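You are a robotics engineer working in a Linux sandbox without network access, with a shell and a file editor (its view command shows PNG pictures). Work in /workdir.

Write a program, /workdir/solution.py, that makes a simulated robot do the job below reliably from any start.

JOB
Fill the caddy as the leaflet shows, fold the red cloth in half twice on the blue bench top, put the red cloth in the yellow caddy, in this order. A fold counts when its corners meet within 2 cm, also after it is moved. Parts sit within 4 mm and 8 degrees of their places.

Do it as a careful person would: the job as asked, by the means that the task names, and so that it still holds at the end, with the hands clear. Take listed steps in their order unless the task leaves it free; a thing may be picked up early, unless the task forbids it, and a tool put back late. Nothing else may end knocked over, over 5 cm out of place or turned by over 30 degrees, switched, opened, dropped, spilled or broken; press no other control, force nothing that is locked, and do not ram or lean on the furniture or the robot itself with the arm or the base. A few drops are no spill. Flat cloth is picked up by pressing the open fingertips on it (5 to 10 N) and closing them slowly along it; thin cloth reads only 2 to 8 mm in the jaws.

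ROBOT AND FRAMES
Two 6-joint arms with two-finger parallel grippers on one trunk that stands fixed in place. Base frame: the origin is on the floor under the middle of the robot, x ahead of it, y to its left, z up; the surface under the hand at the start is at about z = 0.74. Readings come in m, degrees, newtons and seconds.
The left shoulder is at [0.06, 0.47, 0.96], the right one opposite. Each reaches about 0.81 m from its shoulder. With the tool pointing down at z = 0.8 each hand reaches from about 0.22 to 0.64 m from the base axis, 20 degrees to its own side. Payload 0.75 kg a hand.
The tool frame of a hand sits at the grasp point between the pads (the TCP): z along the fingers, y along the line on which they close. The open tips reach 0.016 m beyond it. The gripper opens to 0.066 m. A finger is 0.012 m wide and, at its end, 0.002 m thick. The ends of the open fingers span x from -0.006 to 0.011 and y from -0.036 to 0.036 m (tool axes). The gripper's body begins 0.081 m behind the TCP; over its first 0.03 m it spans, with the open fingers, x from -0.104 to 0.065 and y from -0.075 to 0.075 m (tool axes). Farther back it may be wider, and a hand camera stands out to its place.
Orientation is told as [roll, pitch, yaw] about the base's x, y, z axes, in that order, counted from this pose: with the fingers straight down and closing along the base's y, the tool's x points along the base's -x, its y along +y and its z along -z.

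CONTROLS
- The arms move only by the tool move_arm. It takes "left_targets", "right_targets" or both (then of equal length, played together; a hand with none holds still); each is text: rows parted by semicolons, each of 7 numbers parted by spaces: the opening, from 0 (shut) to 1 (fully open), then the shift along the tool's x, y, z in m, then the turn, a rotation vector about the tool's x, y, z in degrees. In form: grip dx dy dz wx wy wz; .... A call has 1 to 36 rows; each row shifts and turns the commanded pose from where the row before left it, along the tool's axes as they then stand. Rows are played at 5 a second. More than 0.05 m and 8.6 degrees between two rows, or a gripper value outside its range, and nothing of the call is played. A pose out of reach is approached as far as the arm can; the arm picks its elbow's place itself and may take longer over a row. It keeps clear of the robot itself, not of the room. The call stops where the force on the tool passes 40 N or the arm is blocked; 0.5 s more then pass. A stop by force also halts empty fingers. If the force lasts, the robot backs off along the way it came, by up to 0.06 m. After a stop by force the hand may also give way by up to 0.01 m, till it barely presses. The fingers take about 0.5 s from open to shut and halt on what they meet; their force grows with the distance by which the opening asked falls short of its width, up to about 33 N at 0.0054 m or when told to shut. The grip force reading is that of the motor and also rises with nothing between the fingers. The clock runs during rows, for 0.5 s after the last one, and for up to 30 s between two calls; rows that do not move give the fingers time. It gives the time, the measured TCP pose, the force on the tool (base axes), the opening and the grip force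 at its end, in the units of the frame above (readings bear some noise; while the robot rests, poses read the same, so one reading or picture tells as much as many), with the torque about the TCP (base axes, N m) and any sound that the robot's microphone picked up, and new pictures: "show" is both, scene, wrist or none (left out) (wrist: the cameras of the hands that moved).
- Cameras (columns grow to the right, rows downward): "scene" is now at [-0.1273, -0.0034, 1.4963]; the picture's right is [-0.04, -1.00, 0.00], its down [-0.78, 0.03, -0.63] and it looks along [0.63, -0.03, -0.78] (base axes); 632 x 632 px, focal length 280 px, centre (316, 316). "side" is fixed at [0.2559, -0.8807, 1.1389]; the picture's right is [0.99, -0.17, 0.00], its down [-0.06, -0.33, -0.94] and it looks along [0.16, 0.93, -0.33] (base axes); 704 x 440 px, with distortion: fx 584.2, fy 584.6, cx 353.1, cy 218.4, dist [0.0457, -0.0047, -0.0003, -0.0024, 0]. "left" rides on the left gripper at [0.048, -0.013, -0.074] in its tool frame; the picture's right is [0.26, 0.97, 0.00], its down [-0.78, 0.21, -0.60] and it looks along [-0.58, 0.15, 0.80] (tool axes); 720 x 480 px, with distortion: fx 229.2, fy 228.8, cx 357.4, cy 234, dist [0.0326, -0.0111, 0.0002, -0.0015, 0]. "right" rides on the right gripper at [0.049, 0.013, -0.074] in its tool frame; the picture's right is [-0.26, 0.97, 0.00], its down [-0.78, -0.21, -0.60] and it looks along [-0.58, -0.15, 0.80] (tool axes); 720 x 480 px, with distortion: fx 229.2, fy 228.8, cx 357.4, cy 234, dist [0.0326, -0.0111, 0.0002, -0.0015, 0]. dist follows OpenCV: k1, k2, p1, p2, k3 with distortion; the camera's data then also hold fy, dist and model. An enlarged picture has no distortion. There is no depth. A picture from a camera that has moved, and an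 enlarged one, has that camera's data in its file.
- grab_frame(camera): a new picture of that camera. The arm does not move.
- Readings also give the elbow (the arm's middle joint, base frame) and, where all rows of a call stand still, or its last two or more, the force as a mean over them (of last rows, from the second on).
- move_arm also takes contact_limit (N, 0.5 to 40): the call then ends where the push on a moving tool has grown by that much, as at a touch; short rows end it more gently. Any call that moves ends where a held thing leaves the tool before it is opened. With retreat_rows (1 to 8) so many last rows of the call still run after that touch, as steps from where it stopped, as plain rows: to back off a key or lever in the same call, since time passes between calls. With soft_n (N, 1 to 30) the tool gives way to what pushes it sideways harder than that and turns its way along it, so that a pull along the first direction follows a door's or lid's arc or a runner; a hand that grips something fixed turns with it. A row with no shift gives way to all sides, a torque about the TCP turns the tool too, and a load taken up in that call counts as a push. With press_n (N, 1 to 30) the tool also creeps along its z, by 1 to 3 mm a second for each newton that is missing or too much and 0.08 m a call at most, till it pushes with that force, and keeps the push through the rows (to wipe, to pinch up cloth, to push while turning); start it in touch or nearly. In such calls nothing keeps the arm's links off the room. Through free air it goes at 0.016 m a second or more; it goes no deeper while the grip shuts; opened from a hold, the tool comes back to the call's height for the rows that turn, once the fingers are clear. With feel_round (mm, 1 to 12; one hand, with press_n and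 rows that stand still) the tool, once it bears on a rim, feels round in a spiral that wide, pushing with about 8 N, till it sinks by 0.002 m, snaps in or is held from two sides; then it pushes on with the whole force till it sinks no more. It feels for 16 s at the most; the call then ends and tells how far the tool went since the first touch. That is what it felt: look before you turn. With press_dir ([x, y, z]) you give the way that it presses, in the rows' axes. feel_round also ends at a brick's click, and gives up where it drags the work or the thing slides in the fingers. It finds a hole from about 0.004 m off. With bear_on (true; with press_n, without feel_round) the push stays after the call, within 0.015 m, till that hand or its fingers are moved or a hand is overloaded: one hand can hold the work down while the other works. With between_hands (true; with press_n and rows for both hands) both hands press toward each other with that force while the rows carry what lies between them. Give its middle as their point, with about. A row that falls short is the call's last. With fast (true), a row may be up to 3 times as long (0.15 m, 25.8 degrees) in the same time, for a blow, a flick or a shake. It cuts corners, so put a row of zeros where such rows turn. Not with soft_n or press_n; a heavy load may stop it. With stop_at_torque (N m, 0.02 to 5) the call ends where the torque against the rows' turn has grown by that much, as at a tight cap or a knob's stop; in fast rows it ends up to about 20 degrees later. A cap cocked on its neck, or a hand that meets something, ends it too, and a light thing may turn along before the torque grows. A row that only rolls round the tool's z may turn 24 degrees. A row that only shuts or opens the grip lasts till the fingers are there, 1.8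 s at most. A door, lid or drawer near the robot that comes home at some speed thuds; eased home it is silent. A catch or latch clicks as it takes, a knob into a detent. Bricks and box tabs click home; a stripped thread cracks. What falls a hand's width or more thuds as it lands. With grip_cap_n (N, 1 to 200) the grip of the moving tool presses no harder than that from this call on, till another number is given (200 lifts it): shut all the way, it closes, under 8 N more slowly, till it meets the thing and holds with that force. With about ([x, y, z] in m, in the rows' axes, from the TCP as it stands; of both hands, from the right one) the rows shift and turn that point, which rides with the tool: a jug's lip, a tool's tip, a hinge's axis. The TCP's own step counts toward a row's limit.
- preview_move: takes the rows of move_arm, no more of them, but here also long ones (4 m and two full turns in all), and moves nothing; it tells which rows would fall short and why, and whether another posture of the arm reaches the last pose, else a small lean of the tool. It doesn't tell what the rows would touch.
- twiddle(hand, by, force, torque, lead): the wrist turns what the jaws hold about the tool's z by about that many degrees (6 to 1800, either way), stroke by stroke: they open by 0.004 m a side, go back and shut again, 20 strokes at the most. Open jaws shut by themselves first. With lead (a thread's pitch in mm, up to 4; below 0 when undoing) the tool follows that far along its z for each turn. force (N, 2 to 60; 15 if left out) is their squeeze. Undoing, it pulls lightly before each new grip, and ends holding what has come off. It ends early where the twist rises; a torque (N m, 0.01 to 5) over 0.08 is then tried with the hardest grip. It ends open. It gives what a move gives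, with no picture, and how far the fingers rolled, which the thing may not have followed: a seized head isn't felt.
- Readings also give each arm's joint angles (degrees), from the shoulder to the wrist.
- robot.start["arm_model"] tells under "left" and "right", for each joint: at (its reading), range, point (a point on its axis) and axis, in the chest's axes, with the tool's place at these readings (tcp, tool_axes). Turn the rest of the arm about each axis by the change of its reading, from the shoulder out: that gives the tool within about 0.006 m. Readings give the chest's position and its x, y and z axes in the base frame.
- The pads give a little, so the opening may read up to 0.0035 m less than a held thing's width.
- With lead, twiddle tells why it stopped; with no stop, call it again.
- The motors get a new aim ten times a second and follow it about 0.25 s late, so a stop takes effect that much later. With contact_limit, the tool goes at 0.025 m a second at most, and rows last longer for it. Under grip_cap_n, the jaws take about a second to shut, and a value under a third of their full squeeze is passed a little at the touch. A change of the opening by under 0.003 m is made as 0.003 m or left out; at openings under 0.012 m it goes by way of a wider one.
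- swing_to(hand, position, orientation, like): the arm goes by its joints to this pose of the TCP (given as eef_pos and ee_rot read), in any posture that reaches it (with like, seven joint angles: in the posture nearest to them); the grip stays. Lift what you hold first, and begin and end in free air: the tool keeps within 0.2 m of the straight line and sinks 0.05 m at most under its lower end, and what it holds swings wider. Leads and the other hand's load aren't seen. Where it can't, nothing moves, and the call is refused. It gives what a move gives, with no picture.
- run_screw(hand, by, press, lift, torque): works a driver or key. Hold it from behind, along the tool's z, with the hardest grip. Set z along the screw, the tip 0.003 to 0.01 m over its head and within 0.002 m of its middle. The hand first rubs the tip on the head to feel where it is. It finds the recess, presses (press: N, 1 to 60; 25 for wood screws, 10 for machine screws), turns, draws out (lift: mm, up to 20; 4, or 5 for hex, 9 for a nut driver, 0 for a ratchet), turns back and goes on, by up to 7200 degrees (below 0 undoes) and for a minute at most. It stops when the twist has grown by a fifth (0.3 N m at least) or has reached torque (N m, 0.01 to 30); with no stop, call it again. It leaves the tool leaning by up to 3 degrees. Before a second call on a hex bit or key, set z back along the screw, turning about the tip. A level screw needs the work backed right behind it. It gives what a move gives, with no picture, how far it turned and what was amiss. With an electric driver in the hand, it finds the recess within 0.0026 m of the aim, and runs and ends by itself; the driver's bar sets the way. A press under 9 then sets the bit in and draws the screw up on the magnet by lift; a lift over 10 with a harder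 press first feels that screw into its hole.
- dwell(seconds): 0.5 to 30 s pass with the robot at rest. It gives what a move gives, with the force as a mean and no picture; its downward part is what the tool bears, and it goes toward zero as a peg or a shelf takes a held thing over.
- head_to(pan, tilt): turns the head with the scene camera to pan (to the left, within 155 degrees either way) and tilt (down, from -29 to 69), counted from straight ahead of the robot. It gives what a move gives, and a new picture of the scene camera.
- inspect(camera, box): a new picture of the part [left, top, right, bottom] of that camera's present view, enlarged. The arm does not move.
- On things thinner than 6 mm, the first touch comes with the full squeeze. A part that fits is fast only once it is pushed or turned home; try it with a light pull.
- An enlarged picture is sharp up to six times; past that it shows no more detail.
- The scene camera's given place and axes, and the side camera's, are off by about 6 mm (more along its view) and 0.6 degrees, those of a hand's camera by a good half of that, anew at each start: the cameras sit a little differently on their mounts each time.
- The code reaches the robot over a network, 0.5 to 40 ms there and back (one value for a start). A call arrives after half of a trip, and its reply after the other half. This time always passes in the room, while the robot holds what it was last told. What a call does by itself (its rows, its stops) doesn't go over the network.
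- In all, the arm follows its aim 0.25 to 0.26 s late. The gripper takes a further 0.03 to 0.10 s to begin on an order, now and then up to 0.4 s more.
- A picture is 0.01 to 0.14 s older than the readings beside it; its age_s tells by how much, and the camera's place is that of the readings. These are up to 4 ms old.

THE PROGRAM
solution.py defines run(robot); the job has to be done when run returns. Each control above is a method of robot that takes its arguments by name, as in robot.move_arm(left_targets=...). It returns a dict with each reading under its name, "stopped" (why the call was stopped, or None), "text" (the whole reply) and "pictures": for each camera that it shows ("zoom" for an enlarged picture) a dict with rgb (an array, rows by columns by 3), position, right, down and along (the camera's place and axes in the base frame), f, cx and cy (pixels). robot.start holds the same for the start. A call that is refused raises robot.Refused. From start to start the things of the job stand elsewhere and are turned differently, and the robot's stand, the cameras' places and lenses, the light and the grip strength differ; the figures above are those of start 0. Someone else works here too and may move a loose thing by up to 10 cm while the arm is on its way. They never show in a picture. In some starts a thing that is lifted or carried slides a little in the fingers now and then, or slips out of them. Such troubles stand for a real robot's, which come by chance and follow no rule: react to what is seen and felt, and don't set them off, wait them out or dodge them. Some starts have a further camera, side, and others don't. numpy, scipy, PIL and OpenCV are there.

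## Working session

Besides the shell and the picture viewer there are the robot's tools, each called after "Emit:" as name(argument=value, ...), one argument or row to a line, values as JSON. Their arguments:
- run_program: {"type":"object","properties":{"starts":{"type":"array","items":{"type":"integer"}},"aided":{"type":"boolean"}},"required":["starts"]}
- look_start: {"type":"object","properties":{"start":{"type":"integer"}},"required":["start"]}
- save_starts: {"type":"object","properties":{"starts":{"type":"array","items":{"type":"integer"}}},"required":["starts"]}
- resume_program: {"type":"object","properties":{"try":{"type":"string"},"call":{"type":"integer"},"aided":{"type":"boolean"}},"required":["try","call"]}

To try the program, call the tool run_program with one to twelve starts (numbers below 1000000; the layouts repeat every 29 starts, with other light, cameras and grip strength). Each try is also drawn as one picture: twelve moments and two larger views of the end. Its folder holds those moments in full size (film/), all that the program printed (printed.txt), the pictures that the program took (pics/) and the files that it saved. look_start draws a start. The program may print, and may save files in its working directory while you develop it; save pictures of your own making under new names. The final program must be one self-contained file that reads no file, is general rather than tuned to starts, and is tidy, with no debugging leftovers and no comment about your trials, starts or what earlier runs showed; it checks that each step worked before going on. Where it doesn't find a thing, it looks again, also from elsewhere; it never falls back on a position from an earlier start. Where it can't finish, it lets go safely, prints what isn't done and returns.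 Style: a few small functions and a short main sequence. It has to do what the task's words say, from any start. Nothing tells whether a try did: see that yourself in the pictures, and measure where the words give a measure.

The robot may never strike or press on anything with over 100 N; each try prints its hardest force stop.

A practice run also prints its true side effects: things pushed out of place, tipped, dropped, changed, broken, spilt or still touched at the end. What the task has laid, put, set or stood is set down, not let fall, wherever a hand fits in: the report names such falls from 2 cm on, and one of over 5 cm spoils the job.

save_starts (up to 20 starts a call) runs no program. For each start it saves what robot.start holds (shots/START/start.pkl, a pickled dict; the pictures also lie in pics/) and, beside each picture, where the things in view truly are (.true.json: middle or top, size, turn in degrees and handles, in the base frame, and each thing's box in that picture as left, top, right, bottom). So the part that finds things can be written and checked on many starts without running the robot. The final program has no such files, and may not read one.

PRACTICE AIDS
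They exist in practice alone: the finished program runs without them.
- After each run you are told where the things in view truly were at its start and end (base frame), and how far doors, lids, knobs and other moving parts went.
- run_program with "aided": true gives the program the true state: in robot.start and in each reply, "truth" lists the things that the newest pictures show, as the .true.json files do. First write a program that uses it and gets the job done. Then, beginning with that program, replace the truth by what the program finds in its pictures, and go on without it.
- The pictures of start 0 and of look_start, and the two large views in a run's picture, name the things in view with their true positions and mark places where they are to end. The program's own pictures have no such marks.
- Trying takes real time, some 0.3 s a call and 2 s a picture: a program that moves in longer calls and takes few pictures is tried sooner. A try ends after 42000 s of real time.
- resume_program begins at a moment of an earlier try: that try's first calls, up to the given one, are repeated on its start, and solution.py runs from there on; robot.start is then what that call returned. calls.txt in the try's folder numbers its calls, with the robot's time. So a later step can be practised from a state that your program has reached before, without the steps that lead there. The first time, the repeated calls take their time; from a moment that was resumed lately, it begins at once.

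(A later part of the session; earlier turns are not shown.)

```bash
cd /workdir && cat src/f_fold.py
```

```text
# ---------------------------------------------------------------- handling the cloth

EX, EY = np.eye(3)[:2]
CREASE = 0.023                      # how much cloth stands above the fingertips in a pinch
CLEARANCE = 0.0105                  # between the bench's edge and fingertips that grip what hangs over it


def box_round(points, margin):
    return list(itertools.product(*zip(np.min(points, 0) - margin, np.max(points, 0) + margin)))


def see_cloth(cell):
    """The cloth in an enlarged scene picture, with the arms aside."""
    cell.clear()
    view = cell.scene(box_round(Cloth(cell.turn_head(20)).outline, 0.04))
    cloth_truth(cell,'see',Cloth(view)) #DEV
    return Cloth(view)


def hover(arm, pose, cloth):
    """Go over a pose on the cloth, and measure the hand's place on the cloth's outline."""
    arm.swing(arm.eased(shifted(pose, UP * 0.13)))
    arm.jaws(1)
    view = arm.look()
    eye, information, met = cloth.fit(view)
    print('sight',arm.side,met.sum(),len(met),(gap(arm.eye(),eye)*U).round(1),cloth.shows(view)) #DEV
    if met.sum() >= 25 and norm(gap(view.pose, eye)[:3]) < 0.025:
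        arm.doubt[[12, 13], [12, 13]] += 0.003 ** 2
        arm.learn_eye(eye, information)
    elif not cloth.shows(view):
        raise Trouble("the cloth isn't where it was")


def align(arm, pose, cloth, point, *ways):
    """Look closely at the cloth's sides that lie these ways from a point on it, with the hand turned as in
    the pose, and correct the arm's place by them."""
    rims = np.array([cloth.rim(point, way) for way in ways])
    over = arm.eased(frame(pose[:3, :3], rims.mean(0) + UP * 0.06) @ frame(origin=(-0.035, 0, 0)) @ inv(TIP))
    arm.swing(arm.eased(shifted(over, UP * 0.07)))
    arm.jaws(0)
    arm.move(over)
    seen = Cloth(arm.look(box_round(rims, np.array([0.04, 0.04, 0]))))
    shift = sum(rim - seen.rim(rim - way * 0.022, way) for rim, way in zip(rims, ways))
    print('align',mm(shift)) #DEV
    if norm(shift) > 0.02:
        raise Trouble("the cloth isn't where it was")
    arm.errors = arm.errors + np.r_[np.zeros(12), shift, 0]
    arm.jaws(1)


def rise(arm):
    """Take the push off the bench and go up."""
    arm.cell.play({arm: [(shifted(arm.aim, UP * lift), arm.grip) for lift in (0.02, 0.04)]})
    arm.move(arm.eased(shifted(arm.hand(), UP * 0.1)))


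def slide(arm, cloth, start, *goals):
    """Press the open fingertips on the cloth and slide it along the bench."""
    hover(arm, start, cloth)
    arm.press(start, 4)
    arm.move(*goals, step=0.015, press_n=7)
    say(arm,'slid',goals[-1]) #DEV
    rise(arm)


def clench(cell, arms):
    """Shut the fingers on cloth; where they halt with a weak grip, shut them anew."""
    cell.play({arm: [(arm.aim, 0)] for arm in arms}, grip_cap_n=200)
    for slack in (0.03, 0.05, 0.015, 0.08):
        weak = [arm for arm in arms if arm.reading("gripper_force") < 14]
        if weak:
            print('FIRM',[(a.reading('finger_gap'),a.reading('gripper_force')) for a in weak]) #DEV
            cell.play({arm: [(arm.aim, arm.reading("finger_gap") / 0.066 + slack), (arm.aim, 0)] for arm in weak})


def slip_out(arm, way):
    """Let go of cloth that lies on the lower finger: that one stays, then slides out along a way."""
    across = arm.hand()[:3, 1] * np.sign(arm.hand()[2, 1])
    arm.cell.play({arm: [(shifted(arm.aim, across * 0.033 * x), x) for x in (0.2, 0.3, 0.4)]})
    hand = arm.hand()
    arm.move(*(arm.eased(shifted(hand, way * out + UP * up)) for out, up in ((0.035, 0.004), (0.055, 0.03), (0.06, 0.12))),
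             step=0.015)


# ---------------------------------------------------------------- the first fold

def pinch_pose(arm, point, yaw, most):
    """The pose for a pinch that leans no more than the arm needs; None if that is more than `most` degrees."""
    poses = (tip_pose(point, yaw, tilt) for tilt in rad(np.arange(6, most, 2)))
    return next((pose for pose in poses if arm.stretch(pose) < 0.572), None)


def right_limit(cell):
    """The y to which the cloth is brought for the right hand, which has to stay clear of the filled caddy."""
    tall = max(seat(cell.caddy, part)[1, 3] for part in PARTS)
    return max(0.0, caddy_corners(cell.caddy)[:, 1].max() + 0.04, tall + 0.13)


def fold_place(cell, cloth):
    """Where the middle of the cloth is to lie, so that both hands reach it."""
    return np.array([np.clip(cloth.middle[0] - 0.02, 0.395, 0.41), right_limit(cell) + cloth.width / 2, BENCH + 0.001])


def draw_near(cell, cloth):
    """Slide the flat cloth by its right edge to where the right hand reaches it."""
    start = cloth.rim(cloth.middle, -cloth.leftward) + cloth.leftward * 0.03 - UP * 0.001
    goal = fold_place(cell, cloth) - EY * (cloth.width / 2 - 0.03)
    slide(cell.left, cloth, tip_pose(start, heading(-cloth.leftward)), tip_pose(goal, -np.pi / 2))


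def middle_poses(cell, cloth, most):
    """For each hand, its pose for a pinch at its end of the cloth's middle line; None if out of reach."""
    poses = {}
    for arm, near, far, side in ((cell.left, 0, 3, 1), (cell.right, 1, 2, -1)):
        outward, farward = cloth.leftward * side, unit(cloth.corners[far] - cloth.corners[near])
        point = cloth.corners[[near, far]].mean(0) - outward * 0.036
        point = (cloth.rim(point, farward) + cloth.rim(point, -farward)) / 2
        poses[arm] = pinch_pose(arm, cloth.rim(point, outward) - outward * 0.01 - UP * 0.001, heading(-outward), most)
    return poses


def nip(cell, poses):
    """Press the open fingertips on the cloth and close them slowly along it."""
    light = {}
    for arm, pose in poses.items():
        arm.jaws(0.85, grip_cap_n=200)
        light[arm] = arm.press(pose, 8)
    A=ab(cell,poses) #DEV
    cell.play({arm: [(shifted(arm.aim, -UP * 0.0002 * (i % 2)), x) for i, x in enumerate(np.linspace(0.785, 0.18, 10))]
               for arm in poses})
    cell.play({arm: [(light[arm], 0.18), (shifted(light[arm], UP * 0.0005), 0.18)] for arm in poses})
    clench(cell, poses)
    pinch_note(cell,poses,A) #DEV


def pinched_evenly(cell, cloth, depth):
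    """Whether both hands hold cloth, and have drawn the near corners in by no more than a finger's travel."""
    view = cell.scene(box_round(cloth.outline, 0.04))
    drawn = [(cloth.corner(near, view) - cloth.corners[3 - near]) @ cloth.ahead + depth for near in (0, 1)]
    print('drawn',mm(drawn)) #DEV
    return max(drawn) < 0.034 and min(arm.reading("finger_gap") for arm in cell.arms) >= 0.0017


def smooth(cell, depth):
    """Undo the pinch: the fingers open along the cloth, and a ridge that is left is drawn out by the far half."""
    cell.play({arm: [(shifted(arm.loaded(arm.aim, -UP * 6), UP * 0.0002 * (i % 2)), x)
                     for i, x in enumerate(np.linspace(0, 1, 12))] for arm in cell.arms})
    for arm in cell.arms:
        rise(arm)
    cloth = see_cloth(cell)
    ridge = depth - cloth.sides.min()
    if ridge > 0.012:
        point = cloth.middle + cloth.ahead * 0.075 + cloth.leftward * 0.06 * np.sign(cloth.sides[1] - cloth.sides[0])
        arm, way = min(cell.arms, key=lambda arm: norm(point - arm.shoulder)), cloth.ahead * (ridge + 0.012)
        goal = arm.eased(tip_pose(point + way, heading(way)))
        slide(arm, cloth, shifted(goal, -way), goal)


def lay_in_half(cell, cloth, poses):
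    """Lift the cloth by its middle line, so that it hangs in two halves, and draw it over the bench toward the robot."""
    left, right = ((pose @ TIP)[:3, 3] for pose in poses.values())
    start = frame(turn(UP * heading(np.cross(left - right, UP))), (left + right) / 2)
    half = cloth.depth / 2
    hang, goal = half - CREASE, frame(origin=(0.335, *fold_place(cell, cloth)[1:]))
    rolls = {cell.left: rad(30), cell.right: rad(45)}

    def go(*stops):
        cell.move({arm: [arm.eased(line @ nudge([x, 0, z, 0, -rolls[arm] * roll, 0]) @ inv(start) @ poses[arm])
                         for line, x, z, roll in stops] for arm in poses}, step=0.02)

    for height in (0.02, half / 2, half + 0.02):
        go((start, 0, height, 0))
    for x, roll in ((0.085, 0), (0.145, 0.55), (0.2, 1)):
        go((goal, x, half + 0.02, roll))
    lnote(cell,'hang') #DEV
    go(*((goal, x, hang * height, roll) for x, height, roll in
         ((0.2, 1.08, 1), (0.165, 0.94, 1), (0.125, 0.82, 0.8), (0.088, 0.63, 0.65), (0.054, 0.41, 0.5),
          (0.024, 0.2, 0.4), (0, 0.063, 0.33))))
    lnote(cell,'down') #DEV
    cell.play({arm: [(arm.aim, 0.25), (arm.aim, 0.45)] for arm in poses})
    go((goal, -0.04, 0.012, 0.33), (goal, -0.045, 0.04, 0.33), (goal, -0.04, 0.13, 0.33))


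def first_fold(cell, depth):
    """Fold the far half of the cloth, which is that deep, on the near half."""
    most = 23
    for _ in range(8):
        cloth = see_cloth(cell)
        poses = middle_poses(cell, cloth, most)
        if any(pose is None for pose in poses.values()):
            draw_near(cell, cloth)
            most += 10
            continue
        for arm, pose in poses.items():
            hover(arm, pose, cloth)
        cell.cloth=cloth #DEV
        nip(cell, poses)
        if pinched_evenly(cell, cloth, depth):
            return lay_in_half(cell, cloth, poses)
        smooth(cell, depth)
    raise Trouble("the fingers don't get hold of the cloth's middle")


# ---------------------------------------------------------------- gripping the cloth at the bench's edge

# Where and how the left hand grips: its x on the bench's edge and its yaw and roll; how far the cloth hangs over; the
# left and right corner of its open side, and how far ahead of that side the grip is; from where the lower finger comes in;
# the least thickness of all the layers.
EdgeGrip = collections.namedtuple("EdgeGrip", "x yaw roll overhang corners inset outward least")
END_GRIP = EdgeGrip(0.39, 0, rad(-38), 0.034, (3, 2), -0.06, (0, 0.033, 0), 0.0018)
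CORNER_GRIP = EdgeGrip(0.375, rad(45), rad(-57), 0.038, (0, 1), 0.028, (-0.052, 0.019, 0), 0.003)


class Brink:
    """The bench's left edge, over which the folded cloth is slid so that a finger gets under it."""

    def __init__(self, cell, grip):
        """Measure the cloth while it lies flat; find the edge, and feel for it with the hand turned as it will grip."""
        self.cell, self.arm, self.grip, cloth = cell, cell.left, grip, see_cloth(cell)
        self.axes = tip_pose(np.zeros(3), grip.yaw, 0, grip.roll)[:3, :3]
        left, right = map(cloth.corner, grip.corners)
        self.length = norm(left - right)
        self.offset = inv(self.anchor(cloth)) @ on_bench(left, heading(left - right) - np.pi / 2)
        xs, start = np.arange(grip.x - 0.06, grip.x + 0.1, 0.004), cloth.outline[:, 1].max()
        ys = find_brink(cell.scene(), xs, np.arange(start - 0.06, 1.1, 0.001)) + np.arange(-0.03, 0.03, 0.001)
        self.y = find_brink(cell.scene([(xs[0], ys[0], BENCH), (xs[-1], ys[-1], BENCH)]), xs, ys)
        print('brink',round(self.y,4)) #DEV
        self.errors = self.feel()

    def anchor(self, cloth):
        """What hangs over droops, so the cloth's place is measured at its right corner."""
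        return cloth.side_frame(self.grip.corners[1], self.length - 0.05)

    def feel(self):
        """Touch the bench's top and its side with shut fingers. Gives the arm's errors there."""
        arm, x = self.arm, self.grip.x
        top, side = (frame(self.axes, point - way * (np.abs(way @ self.axes[:, :2]) @ [0.006, 0.002])) @ inv(TIP)
                     for way, point in ((-UP, (x, self.y - 0.025, BENCH)), (-EY, (x, self.y, BENCH - 0.012))))
        arm.swing(arm.eased(shifted(top, UP * 0.1)))
        arm.jaws(0)
        arm.doubt[[13, 14], [13, 14]] += 0.005 ** 2
        self.cell.play({arm: [(arm.press(top, 4), 0)]})
        arm.move(shifted(top, UP * 0.02), shifted(side, EY * 0.021 + UP * 0.032), step=0.02)
        try:
            arm.move(shifted(side, EY * 0.021), step=0.01)
        except Trouble:
            arm.errors[13] -= 0.012     # the fingers have come down on the top
            raise
        self.cell.play({arm: [(shifted(arm.press(side, 2, -EY), EY * 0.012), 0)]})
        say(arm,'off',shifted(side,EY*.012)) #DEV
        arm.move(arm.eased(shifted(side, EY * 0.012 + UP * 0.12)), step=0.02)
        arm.jaws(1)
        return arm.errors

    def slide_out(self):
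        """Slide the cloth till its left side hangs over. Gives the cloth and a frame at its left corner."""
        goal = on_bench((self.grip.x - self.grip.inset, self.y + self.grip.overhang))
        for slack in np.linspace(1, 1.8, 5):
            cloth = see_cloth(self.cell)
            corner = self.anchor(cloth) @ self.offset
            print('edge',(gap(goal,corner)*U).round(1)[[0,1,5]],round(self.length,3)); inF(self.cell,'edge',corner) #DEV
            miss = gap(corner, goal)[[0, 1, 5]]
            if np.all(np.abs(miss) / (0.02, 0.004, rad(4)) < slack):
                return cloth, corner
            lead = self.grip.overhang + 0.03 if miss[1] > 0 else self.length - 0.04     # pushed cloth would buckle
            touch = tip_pose((apply(inv(corner), cloth.middle)[0], -lead, 0.003), -np.pi / 2)
            slide(self.arm, cloth, corner @ touch, shifted(goal @ touch, EY * 0.0025 * np.sign(miss[1])))
        raise Trouble("the cloth doesn't slide to the bench's edge")

    def tab(self, corner):
        """How much of the overhanging cloth comes between the fingers."""
        return apply(corner, EX * self.grip.inset)[1] - self.y - CLEARANCE

    def take(self, cloth, corner):
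        """Grip all the overhanging layers from above and below. The lower finger rises as the jaws close,
        and keeps off the bench while it could catch under its top."""
        arm, inset, outward = self.arm, self.grip.inset, corner[:3, :3] @ self.grip.outward
        shut = corner @ frame(self.axes, (inset, -self.tab(corner), 0)) @ inv(TIP)

        def opened(back, height, opening):
            lower = outward * back + UP * height + EY * np.interp(height, (-0.028, -0.02), (0.0045, 0))
            return shifted(shut, lower + shut[:3, 1] * np.sign(shut[2, 1]) * opening / 2)

        arm.errors, under = self.errors, 0.015 - 0.066 * abs(shut[2, 1])
        align(arm, shut, cloth, apply(corner, (inset, -self.grip.overhang - 0.025, 0.002)), -corner[:3, 0] * np.sign(inset))
        arm.move(arm.eased(opened(1, 0.03, 0.066)), arm.eased(opened(1, under, 0.066)), step=0.02)
        try:
            arm.move(opened(0, under, 0.066), step=0.015)
            arm.settle(opened(0, under, 0.066), 0.002, 2)
            say(arm,'under',opened(0, under, 0.066)) #DEV
            stages = np.linspace((under, 0.066), (0.002, 0.016), 9)[1:]
            self.cell.play({arm: list(zip(arm.aims([opened(0, *stage) for stage in stages]), stages[:, 1] / 0.066))})
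            clench(self.cell, [arm])
            say(arm,'shut',opened(0,.002,.016)); inF(self.cell,'shut',corner,1); intool(arm) #DEV
            if arm.reading("finger_gap") < self.grip.least:
                raise Trouble("the fingers haven't got all the layers of the cloth")
        except Trouble:
            arm.grip = 1
            arm.move(opened(0, under, 0.066), *(arm.eased(opened(1, height, 0.066)) for height in (under, 0.03)), step=0.015)
            raise


# ---------------------------------------------------------------- the second fold

def second_fold(cell, brink):
    """Take the left end of the once folded cloth by its faces and lay it over on the right end."""
    arm, inset, length, (cloth, strip) = cell.left, brink.grip.inset, brink.length, brink.slide_out()
    radius = length / 2 - brink.tab(strip)

    def over(across, height, roll, drift=np.zeros(3)):
        point = (inset, -length / 2 - across * radius, height * radius)
        return arm.eased(shifted(strip @ tip_pose(point, 0, 0, rad(roll)), drift))

    def moved():
        return cloth.corner(1, cell.scene(box_round(cloth.corners[1:2], 0.05))) - cloth.corner(1)

    align(arm, over(1, 0, 45), cloth, apply(strip, (-0.035, 0.035 - length, 0.002)), strip[:3, 0], -strip[:3, 1])
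    landing = arm.errors
    arm.move(shifted(arm.hand(), UP * 0.07))
    brink.take(cloth, strip)
    drawn_in = moved() * [-1, 1, 0]     # by the closing fingers
    arm.move(over(-0.97, 0.08, -38), over(-0.88, 0.22, -38), over(-0.6, 0.42, -20), over(-0.3, 0.48, 5), over(0, 0.48, 30), step=0.02)
    print('switch',(gap(arm.hand(),arm.hand(None,landing))*U).round(1)) #DEV
    arm.errors = landing
    arm.move(over(0.3, 0.44, 45), over(0.55, 0.38, 45), over(0.75, 0.3, 45), step=0.02)
    drift, offset = moved(), drawn_in * (norm(drawn_in) > 0.004) + strip[:3, :3] @ [0.003, 0.0025, 0]
    for across, height in ((0.88, 0.22), (0.96, 0.16), (1, 0.09), (1, 0.09)):
        print('drift',mm(drawn_in),mm(drift+offset),round(length,3)); across<.9 and inF(cell,'mid',strip) #DEV
        arm.move(over(across, height, 45, drift + offset), step=0.015)
        drift += strip[:3, 1] * (strip[:3, 1] @ (moved() - drift))     # the lower half may be pulled along
    arm.settle(over(1, 0.09, 45, drift + offset), 0.002, 2)
    print('drift',mm(drawn_in),mm(drift+offset),round(length,3)); say(arm,'laid',over(1, 0.09, 45, drift + offset)); inF(cell,'laid',strip,1) #DEV
    slip_out(arm, -strip[:3, 1])
    arm.park(); inF(cell,'fold2',strip,1) #DEV


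# ---------------------------------------------------------------- putting the cloth in the caddy

def turn_cloth(cell):
    """Turn the twice folded cloth round on the spot, so that its open corner becomes the near left one."""
    cloth = see_cloth(cell)
    middle = cloth.middle + UP * 0.003
    slide(cell.left, cloth, tip_pose(middle, heading(cloth.leftward)),
          *(tip_pose((0.42, *middle[1:]), yaw) for yaw in (0, -np.pi / 2)))


def lay_in(cell, brink, errors):
    """Lift the folded cloth by its open corner, let it hang, and lay it out in the bay, where the arm has these errors."""
    arm, (cloth, packet) = cell.left, brink.slide_out()
    size = np.array([cloth.depth, -brink.length, 0])
    brink.take(cloth, packet)
    held = inv(packet) @ arm.hand() @ TIP
    way, length = unit((size - held[:3, 3]) * [1, 1, 0]), norm((size - held[:3, 3])[:2]) - 0.008

    def over(corner, onward, height, lean=-29):
        axes = turn(np.cross(way, UP) * rad(lean)) @ held[:3, :3]
        return arm.eased(corner @ frame(axes, held[:3, 3] * [1, 1, 0] + (way * onward + UP * height) * length) @ inv(TIP))

    arm.move(*(over(packet, *stop) for stop in ((0, 0.05, 0), (0.085, 0.25, -5), (0.25, 0.55, -13), (0.47, 0.8, -20),
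                                                 (0.68, 0.97, -26), (0.76, 1.2))), step=0.02)
    cloth_truth(cell,'hang',pic=True); intool(arm) #DEV
    overview(cell)
    arm.errors = errors
    place = cell.caddy @ frame(origin=BAY + (0.009, -0.006, 0) - size / 2)
    if V.get('bench'): place=on_bench((.45,.12))@frame(origin=-size/2) #DEV
    arm.move(shifted(over(packet, 0.76, 1.55), -EY * 0.1), over(place, 0.3, 1.55), over(place, 0.8, 1.45),
             over(place, 0.82, 1.1))
    cloth_truth(cell,'over',pic=True,F=place) #DEV
    arm.move(*(over(place, onward, height) for onward, height in
               ((0.8, 0.98), (0.72, 0.9), (0.55, 0.72), (0.33, 0.5), (0.13, 0.27), (0, 0.07))), step=0.015)
    say(arm,'laid',over(place,0,.07)); cloth_truth(cell,'laid',pic=True,F=place) #DEV
    slip_out(arm, -place[:3, :3] @ way)
    arm.park(); cloth_truth(cell,'in',pic=True,F=place) #DEV
```

```bash
cd /workdir && cat src/a_base.py src/c_arm.py
```

```text
"""Fill the sampling caddy, fold the cloth twice and lay it in the caddy.

Poses are 4 x 4 matrices in the base frame; lengths are in metres.
"""
import collections
import contextlib
import itertools
import re

import cv2
import numpy as np
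from scipy.spatial.transform import Rotation

inv, norm, rad = np.linalg.inv, np.linalg.norm, np.radians
UP = np.array([0.0, 0.0, 1.0])
DOWN = np.diag([-1.0, 1.0, -1.0])   # the tool's axes with the fingers straight down
TIP = np.array([[1, 0, 0, 0.0025], [0, 1, 0, 0], [0, 0, 1, 0.016], [0, 0, 0, 1]])   # between the fingertips
BENCH = 0.74
RIM = 0.034                         # height of the caddy's block of holes
WALL = 0.0255                       # height of the caddy's walls
FLOOR = 0.005                       # height of the caddy's floor
BAY = np.array([-0.028, 0, FLOOR])  # the middle of the caddy's open bay
HOLES = {                           # x, y and radius in the caddy's frame, as the leaflet shows
    "red": (0.1, -0.099, 0.0185), "green": (0.1, -0.052, 0.0185),
    "blue": (0.1, -0.005, 0.0185), "purple": (0.1, 0.042, 0.0185),
    "spirit": (0.1, 0.079, 0.0134), "thermometer": (0.0825, 0.109, 0.0077),
    "marker": (0.1175, 0.109, 0.0077)}


class Trouble(Exception):
    """A step did not work."""


# ---------------------------------------------------------------- geometry

def turn(vector):
    return Rotation.from_rotvec(vector).as_matrix()


def frame(axes=np.eye(3), origin=(0, 0, 0)):
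    pose = np.eye(4)
    pose[:3, :3], pose[:3, 3] = axes, origin
    return pose


def nudge(step):
    """The pose of a shift and a rotation vector."""
    return frame(turn(step[3:6]), step[:3])


def twist(pose):
    return np.r_[pose[:3, 3], Rotation.from_matrix(pose[:3, :3]).as_rotvec()]


def apply(pose, points):
    return np.asarray(points) @ pose[:3, :3].T + pose[:3, 3]


def apply_each(poses, edges):
    return np.einsum("kij,snj->skni", poses[:, :3, :3], edges) + poses[:, None, :3, 3]


def shifted(pose, by):
    return frame(pose[:3, :3], pose[:3, 3] + by)


def gap(start, goal):
    """Shift and rotation vector from one pose to another, in base axes."""
    return np.r_[(goal - start)[:3, 3], twist(goal @ inv(start))[3:]]


def blend(start, goal, share):
    step = gap(start, goal) * share
    return frame(turn(step[3:]) @ start[:3, :3], start[:3, 3] + step[:3])


def unit(vector):
    return vector / (norm(vector, axis=-1, keepdims=True) + 1e-12)


def heading(vector):
    return np.arctan2(vector[1], vector[0])


def along(angle):
    return np.array([np.cos(angle), np.sin(angle), 0.0])


def tool_pose(point, yaw, tilt=0.0):
    """The fingers lean from straight down toward `yaw` and close level, across it."""
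    return frame(turn(UP * yaw) @ turn([0, -tilt, 0]) @ DOWN, point)


def tip_pose(point, yaw, tilt=0.0, roll=0.0):
    """The same with the fingertips at the point, and rolled about the level line along `yaw`."""
    return frame(turn(along(yaw) * roll) @ tool_pose(point, yaw, tilt)[:3, :3], point) @ inv(TIP)


def leaned(pose, spin):
    """A tool's pose turned about its fingertips."""
    tips = pose @ TIP
    return frame(turn(spin) @ tips[:3, :3], tips[:3, 3]) @ inv(TIP)


def on_bench(point, yaw=0.0):
    return frame(turn(UP * yaw), (point[0], point[1], BENCH))


def slopes(function, at):
    """The value of a function and its Jacobian."""
    value = function(at)
    return value, np.stack([(function(at + 1e-5 * e) - value) / 1e-5 for e in np.eye(len(at))], 1)


# ---------------------------------------------------------------- the arms

JOINTS = [0, 1, 3, 4, 5, 6]
STRETCH = 0.588                     # the wrist's greatest working distance from the shoulder
STIFFNESS = np.array([43, 150, 130, 10, 37, 10])   # of the joints, N m per radian
WRIST = 0.2                         # from the wrist to the TCP


class Arm:
    """One arm. It learns how the true hand differs from the readings and makes up for friction."""

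    def __init__(self, cell, side):
        self.cell, self.side = cell, side
        model, chest = cell.reply["arm_model"][side], np.array(cell.reply["chest position"])
        self.pivots = np.array(model["point"])[JOINTS] + chest
        self.axes = unit(np.array(model["axis"])[JOINTS])
        self.zero = rad(model["at"])[JOINTS]
        self.limits = rad(model["range"])[JOINTS]
        self.rest = frame(Rotation.from_matrix(np.transpose(model["tool_axes"])).as_matrix(), model["tcp"] + chest)
        self.shoulder = self.pivots[1]
        self.aim = self.read()
        self.mount = inv(self.aim) @ cell.lenses[side].told
        # Errors: six joint offsets, the camera's mount, and the arm's place in the scene camera's frame.
        self.errors = np.zeros(16)
        self.doubt = np.diag(np.square([0.01, 0.012, 0.02, 0.04, 0.03, 0.04, *MOUNT_SPREAD, 0.011, 0.011, 0.002, 0.01]))
        self.leaning = np.zeros(6)  # the way each joint moved last
        self.stopped = False
        self.grip = 1.0
        self.held = None            # the pose of a held part in the tool's frame

    def reading(self, name):
        return self.cell.reply[f"{self.side}_{name}"]

    def read(self):
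        axes = Rotation.from_euler("xyz", self.reading("ee_rot"), degrees=True).as_matrix()
        return frame(axes @ DOWN, self.reading("eef_pos"))

    def chain(self, angles):
        """The tool's pose at these joint angles, and its Jacobian."""
        pose, pivots, axes = np.eye(4), [], []
        for pivot, axis, spin in zip(self.pivots, self.axes, turn(self.axes * (angles - self.zero)[:, None])):
            pivots.append(apply(pose, pivot))
            axes.append(pose[:3, :3] @ axis)
            pose = pose @ frame(spin, pivot - spin @ pivot)
        pose = pose @ self.rest
        return pose, np.c_[np.cross(axes, pose[:3, 3] - pivots), axes].T

    def solve(self, goal, angles):
        """Joint angles near the given ones that reach the goal, or come within a centimetre of it."""
        for damping in np.repeat([1e-6, 1e-3], 30):
            pose, jacobian = self.chain(angles)
            miss = gap(pose, goal)
            if norm(miss) < 2e-5:
                return angles
            step = np.linalg.solve(jacobian.T @ jacobian + damping * np.eye(6), jacobian.T @ miss)
            angles = angles + step * min(1, 0.3 / norm(step))
        if norm(miss) > 0.01:
            raise Trouble(f"the {self.side} hand can't reach {goal[:3, 3].round(2)}")
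        return angles

    def angles(self):
        return self.solve(self.read(), rad(self.reading("joint angles"))[JOINTS])

    def stand(self, errors):
        return frame(turn(UP * errors[15]), errors[12:15] + self.shoulder) @ frame(origin=-self.shoulder)

    def hand(self, angles=None, errors=None):
        """The true pose of the tool."""
        errors = self.errors if errors is None else errors
        return self.stand(errors) @ self.chain((self.angles() if angles is None else angles) + errors[:6])[0]

    def tip(self):
        return (self.hand() @ TIP)[:3, 3]

    def eye(self, angles=None, errors=None):
        """The true pose of the hand's camera."""
        return self.hand(angles, errors) @ self.mount @ nudge((self.errors if errors is None else errors)[6:12])

    def motors(self, goal, near):
        """The joint readings at which the tool truly is at the goal."""
        return self.solve(inv(self.stand(self.errors)) @ goal, near + self.errors[:6]) - self.errors[:6]

    def learn(self, mismatch, noise):
        """Update the errors so that a measurement's mismatch shrinks (a Kalman step)."""
        miss, slope = slopes(mismatch, self.errors)
        gain = self.doubt @ slope.T @ inv(slope @ self.doubt @ slope.T + noise)
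        self.errors = self.errors - gain @ miss
        self.doubt = self.doubt - gain @ slope @ self.doubt + np.diag([1e-6] * 6 + [0] * 10)

    def learn_eye(self, eye, information):
        angles = self.angles()
        self.learn(lambda errors: twist(inv(eye) @ self.eye(angles, errors)),
                   inv(information + np.eye(6)) + np.diag(np.repeat([0.0008, 0.0025], 3) ** 2))

    def lag(self, angles, leaning):
        """How far the joints rest from their aims, by weight and by friction."""
        lever = norm(self.chain(angles)[0][:2, 3] - self.shoulder[:2]) - 0.05 * abs(np.sin(angles[[1, 2, 4]].sum()))
        sag = np.array([0, 2.8 * lever, 0.35, 0, 0, 0])
        return rad(sag - leaning * np.array([0.13, 0.15 + 1.8 * lever, 0.55, 0.2, 0.3, 0.25]))

    def bearing(self, point):
        return heading(point - self.shoulder)

    def stretch(self, pose):
        return norm(pose[:3, 3] - WRIST * pose[:3, 2] - self.shoulder)

    def reaches(self, pose):
        return self.stretch(pose) <= STRETCH

    def bend(self, pose):
        """The sine of the angle by which the tool points below the forearm; near 0 the wrist would spin."""
        wrist = pose[:3, 3] - WRIST * pose[:3, 2] - self.shoulder
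        slope = np.arcsin(wrist[2] / norm(wrist)) - np.arccos(min(norm(wrist) / 0.6, 1))
        return unit(wrist[:2]) @ pose[:2, 2] * np.sin(slope) - pose[2, 2] * np.cos(slope)

    def least_tilt(self, point):
        """The least lean from straight down with which the tool reaches a point (inf: it can't)."""
        return next((tilt for tilt in rad(np.arange(0, 71, 2))
                     if self.reaches(tool_pose(point, self.bearing(point), tilt))), np.inf)

    def raised(self, pose, height):
        """A pose lifted by some height, and drawn toward the shoulder as far as the arm needs."""
        pose = shifted(pose, UP * height)
        while not self.reaches(pose):
            pose = shifted(pose, -0.005 * along(self.bearing(pose[:3, 3])))
        return pose

    def eased(self, pose):
        """A pose leaned about its fingertips as far as the arm needs to reach it."""
        axis = unit(np.cross(pose[:3, 2], pose[:3, 3] - self.shoulder))
        for angle in rad(np.arange(70)):
            if self.reaches(leaned(pose, axis * angle)):
                return leaned(pose, axis * angle)
        raise Trouble(f"the {self.side} hand can't reach {pose[:3, 3].round(2)}")

    def aims(self, path):
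        """The poses to command so that the tool truly follows a path."""
        angles = self.angles()
        bias = 0 if self.stopped else angles - self.solve(self.aim, angles) - self.lag(angles, self.leaning)
        aims = []
        for pose in path:
            ahead = self.motors(pose, angles)
            self.leaning = np.where(np.abs(ahead - angles) > rad(0.04), np.sign(ahead - angles), self.leaning)
            angles = ahead
            aims.append(self.chain(angles - self.lag(angles, self.leaning) - bias)[0])
        return aims

    def move(self, *goals, **options):
        return self.cell.move({self: goals}, **options)

    def settle(self, goal, within=0.002, tries=4):
        for _ in range(tries):
            if norm(gap(self.hand(), goal) * np.repeat([1, 0.1], 3)) < within:
                break
            self.move(goal)

    def jaws(self, *openings, **options):
        """Work the fingers, one row for each opening, while the tool stays."""
        return self.cell.play({self: [(self.aim, opening) for opening in openings]}, **options)

    def loaded(self, aim, force):
        """The aim with which the soft joints push by a further force."""
        angles = self.solve(aim, self.angles())
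        return self.chain(angles + force @ self.chain(angles)[1][:3] / STIFFNESS)[0]

    def press(self, pose, newtons, way=-UP):
        """Bear on the bench with the fingertips of a pose, learning where it is. Gives the aim without the push."""
        for _ in range(5):
            self.settle(shifted(pose, -way * 0.012), 0.003)
            self.move(pose, step=0.004)
            light = self.aim
            self.touched=self.hand() #DEV
            self.cell.play({self: [(self.loaded(light, way * newtons * share), self.grip) for share in (0.4, 0.7, 1, 1)]})
            angles, miss = self.angles(), (self.hand() - pose) @ TIP
            print('felt',way[1:],mm(miss[:3,3]),self.reading('force')) #DEV
            self.learn(lambda errors: way @ ((self.hand(angles, errors) - pose) @ TIP)[:3, 3:], [[0.001 ** 2]])
            if abs(way @ miss[:3, 3]) < 0.0025:
                return light
            self.cell.play({self: [(light, self.grip)]})
        raise Trouble(f"the {self.side} hand doesn't find the bench")

    def creep(self, point, shift):
        """Shift a point of the tool by a few millimetres, without reversing the shoulder or elbow.
        Gives the shift that is due."""
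        angles = self.angles()
        pose, jacobian = self.chain(angles + self.errors[:6])
        lever = jacobian[:3] + np.cross(jacobian[3:].T, pose[:3, :3] @ point).T
        step = np.linalg.solve(jacobian, [0, 0, shift[2], 0, 0, 0])
        onward = np.where(np.isin(range(6), (1, 2)) & (step * self.leaning < 0), 0, step)
        if 0.4 * shift[2] ** 2 < lever[2] @ onward * shift[2] < 2 * shift[2] ** 2:
            step = onward
        sideways = lever[:2, [0, 4]]
        step[[0, 4]] += np.linalg.solve(sideways.T @ sideways + 0.005 * np.eye(2), sideways.T @ (shift - lever @ step)[:2])
        before, self.leaning = self.leaning, np.where(np.abs(step) > rad(0.03), np.sign(step), self.leaning)
        slack = 0.8 * (self.lag(angles, before) - self.lag(angles, self.leaning))
        self.cell.play({self: [(self.chain(self.solve(self.aim, angles) + step + slack)[0], self.grip)]})
        return lever @ step

    def posture(self, goal):
        """The joint readings for a pose, with the elbow up and all joints within their ranges."""
        side = 1 if self.side == "left" else -1
        bearing = self.bearing(goal[:3, 3])
        spin = (bearing - heading(goal[:3, 1]) + 1.5 * np.pi) % (2 * np.pi) - np.pi
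        angles = self.motors(goal, np.array([-side * bearing, 0.4, 1.3, 0, 1.2, -side * spin]))
        if np.any(np.abs(angles - self.limits.mean(1)) > np.diff(self.limits)[:, 0] / 2 - rad(4)):
            raise Trouble(f"the {self.side} arm has no posture for {goal[:3, 3].round(2)}")
        return angles

    def manages(self, pose):
        """Whether the arm holds a pose with ease, its wrist well bent."""
        try:
            return 0.2 < self.stretch(pose) <= STRETCH and self.posture(pose)[4] > rad(18)
        except Trouble:
            return False

    def swing(self, goal):
        """Go through free air to a pose, by the joints; this also tells the arm's aim anew."""
        angles = self.posture(goal)
        self.leaning = np.sign(angles - self.angles())
        aim = self.chain(angles - self.lag(angles, self.leaning))[0]
        euler = Rotation.from_matrix(aim[:3, :3] @ DOWN).as_euler("xyz", degrees=True)
        try:
            self.cell.call("swing_to", hand=self.side, position=aim[:3, 3].tolist(), orientation=euler.tolist(),
                           like=np.insert(np.degrees(angles), 2, 0).tolist())
            self.aim, self.stopped = aim, False
        except self.cell.robot.Refused:
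            self.carry(goal)

    def carry(self, goal):
        """Go gently to a pose by the joints, never below the lower end."""
        start, end = self.angles(), self.posture(goal)
        count = int(np.abs(end - start).max() / rad(5)) + 2
        path = [self.hand(angles) for angles in np.linspace(start, end, count)]
        low = min(path[0][2, 3], goal[2, 3])
        self.move(*(shifted(pose, UP * max(0, low - pose[2, 3])) for pose in path[1:]))

    def park(self):
        side = 1 if self.side == "left" else -1
        aside = tool_pose((0.27, 0.62 * side, 1.08), rad(35 * side))
        if norm(gap(self.hand(), aside)[:3]) > 0.05:
            self.swing(aside)

    def look(self, points=None):
        """A picture of the hand's camera, enlarged on the points if any are given."""
        view = self.cell.picture(self.side, self.eye(), points)
        view.pose = self.eye()
        return view

    def sight_fingers(self):
        """Learn how the camera sits, from the open fingers in its picture. Tells whether they were seen clearly."""
        x, information, met = fit_fingers(self.look(), self.mount)
        print('fingers',self.side,met.mean().round(2),(x*U).round(1)) #DEV
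        if met.mean() > 0.7:
            self.learn(lambda errors: errors[6:12] - x, inv(information + np.eye(6)) + np.diag(np.square(MOUNT_SPREAD / 6)))
        return met.mean() > 0.7

    def sight(self, fit, least, within, points=None):
        """Measure the camera's pose on the caddy; learn from it if enough edges are met and the pose is near enough."""
        view = self.look(points)
        eye, information, met = fit(view, self.cell.caddy)
        print('calib',self.side,met.sum(),(gap(view.pose,eye)*U).round(1)) #DEV
        if met.sum() >= least and norm(gap(view.pose, eye)[:3]) < within:
            self.learn_eye(eye, information)


def short_rows(rows):
    """Each arm's list of (pose, opening), with long steps cut into those that a call allows."""
    short, aims = {arm: [] for arm in rows}, [arm.aim for arm in rows]
    for row in zip(*rows.values()):
        steps = [gap(aim, pose) for aim, (pose, _) in zip(aims, row)]
        parts = 1 + int(max(max(norm(step[:3]) / 0.049, norm(step[3:]) / rad(8.4)) for step in steps))
        for arm, aim, (pose, opening) in zip(rows, aims, row):
            short[arm] += [(blend(aim, pose, (i + 1) / parts), opening) for i in range(parts)]
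        aims = [pose for pose, _ in row]
    return short


def row_text(aim, rows):
    steps = [twist(inv(a) @ b) * np.repeat([1, 180 / np.pi], 3) for a, b in itertools.pairwise([aim, *(pose for pose, _ in rows)])]
    return ";".join(" ".join(f"{value:.5f}" for value in [opening, *step]) for step, (_, opening) in zip(steps, rows))


class Cell:
    """The robot and what it knows of the bench."""

    def __init__(self, robot):
        self.robot, self.reply = robot, robot.start
        self.lenses = {name: View(picture) for name, picture in robot.start["pictures"].items()}
        self.left, self.right = self.arms = [Arm(self, side) for side in ("left", "right")]
        self.scene_error = np.eye(4)
        self.caddy = None           # its pose

    def call(self, control, **arguments):
        reply = getattr(self.robot, control)(**arguments)
        if "left_eef_pos" in reply:
            self.reply = reply
        return reply

    def picture(self, camera, pose, points):
        if points is None:
            return View(self.call("grab_frame", camera=camera)["pictures"][camera])
        self.lenses[camera].pose = pose
        return View(self.call("inspect", camera=camera, box=self.lenses[camera].box(points))["pictures"]["zoom"])

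    def scene(self, points=None):
        """A picture of the scene camera, enlarged on the points if any are given."""
        view = self.picture("scene", self.scene_error @ self.lenses["scene"].told, points)
        view.pose = self.scene_error @ view.told
        return view

    def clear(self):
        """Take the empty hands out of the scene camera's view."""
        for arm in self.arms:
            if arm.grip > 0:
                arm.park()

    def turn_head(self, pan):
        """Turn the scene camera, which keeps the error of its mount. Gives its picture."""
        before, view = self.lenses["scene"].told, View(self.call("head_to", pan=pan, tilt=50)["pictures"]["scene"])
        self.scene_error = view.told @ inv(before) @ self.scene_error @ before @ inv(view.told)
        self.lenses["scene"], view.pose = view, self.scene_error @ view.told
        return view

    def play(self, rows, **options):
        """Command each arm's list of (pose, opening). Cloth that gathers in the fingers can end a call
        as if it had left them; then the rest is played anew."""
        for _ in range(20):
            rows = short_rows(rows)
            count = min(36, *map(len, rows.values()))
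            reply = self.call("move_arm", **options,
                              **{f"{arm.side}_targets": row_text(arm.aim, rows[arm][:count]) for arm in rows})
            stop = reply["stopped"]
            if any(float(miss) > 0.005 for miss in re.findall(r"short by ([\d.]+) m", reply["text"])):
                stop = "a hand has fallen short of its aim"
            for arm in rows:
                aim, arm.grip = rows[arm][count - 1]
                arm.aim, arm.stopped = arm.read() if stop else aim, bool(stop)
            if stop and ("left the tool" not in stop or any(arm.held is not None for arm in rows)):
                raise Trouble(stop)
            done = min(int(re.search(r"\d+", stop)[0]), count) - 1 if stop else count
            rows = {arm: todo[done:] for arm, todo in rows.items()}
            if not all(rows.values()):
                return
        raise Trouble("the cloth keeps slipping")

    def move(self, goals, step=0.035, **options):
        """Take arms together along straight lines through their lists of true poses."""
        paths, starts = {arm: [] for arm in goals}, [arm.hand() for arm in goals]
        for ends in zip(*goals.values()):
            steps = [gap(a, b) for a, b in zip(starts, ends)]
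            parts = 1 + int(max(max(norm(s[:3]) / step, norm(s[3:]) / rad(7)) for s in steps))
            for arm, a, b in zip(goals, starts, ends):
                paths[arm] += [blend(a, b, (i + 1) / parts) for i in range(parts)]
            starts = ends
        return self.play({arm: [(aim, arm.grip) for aim in arm.aims(path)] for arm, path in paths.items()}, **options)


def caddy_corners(caddy, margin=0.0):
    return apply(caddy, list(itertools.product((-0.13 - margin, 0.13 + margin), (-0.124 - margin, 0.124 + margin), (0, RIM))))


def survey(cell):
    """Find the caddy. The first time, the scene camera is levelled on it."""
    cell.clear()
    for pan in (0, -20, 20):
        with contextlib.suppress(Trouble):
            view = cell.scene(caddy_corners(spot_caddy(cell.turn_head(pan)), 0.05))
            seen = find_caddy(view)
            if cell.caddy is None:
                cell.caddy = on_bench(seen[:3, 3], heading(seen[:, 0]))
                cell.scene_error = cell.caddy @ inv(seen) @ cell.scene_error
            else:
                cell.caddy = on_bench(view.on_plane(view.pixel(seen[:3, 3]), BENCH), heading(seen[:, 0]))
            return
    raise Trouble("the caddy isn't seen")


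def calibrate(arm):
    """Look at the fingers, and at the caddy from several postures, to learn the arm's errors."""
    middle, mount_known = arm.cell.caddy[:3, 3], False
    bearing, distance = arm.bearing(middle), min(norm((middle - arm.shoulder)[:2]), 0.68)
    arm.jaws(1)
    for height, back, swerve, spin, margin in ((0.28, 0.1, 0, 0, 0.08), (0.2, 0.06, 0.12, -50, 0.05),
                                               (0.2, 0.06, -0.12, 50, 0.04), (0.24, 0.2, 0, 0, 0.04)):
        point = on_bench(arm.shoulder + along(bearing + swerve) * (distance - back))[:3, 3] + UP * height
        tilt = max(min(np.arctan2(norm((middle - point)[:2]), height) - rad(25), rad(36)), arm.least_tilt(point))
        arm.swing(arm.eased(tool_pose(point, heading(middle - point), tilt) @ frame(turn(UP * rad(spin)))))
        mount_known = mount_known or arm.sight_fingers()
        arm.sight(search_caddy, 140, 0.06, caddy_corners(arm.cell.caddy, margin))
```

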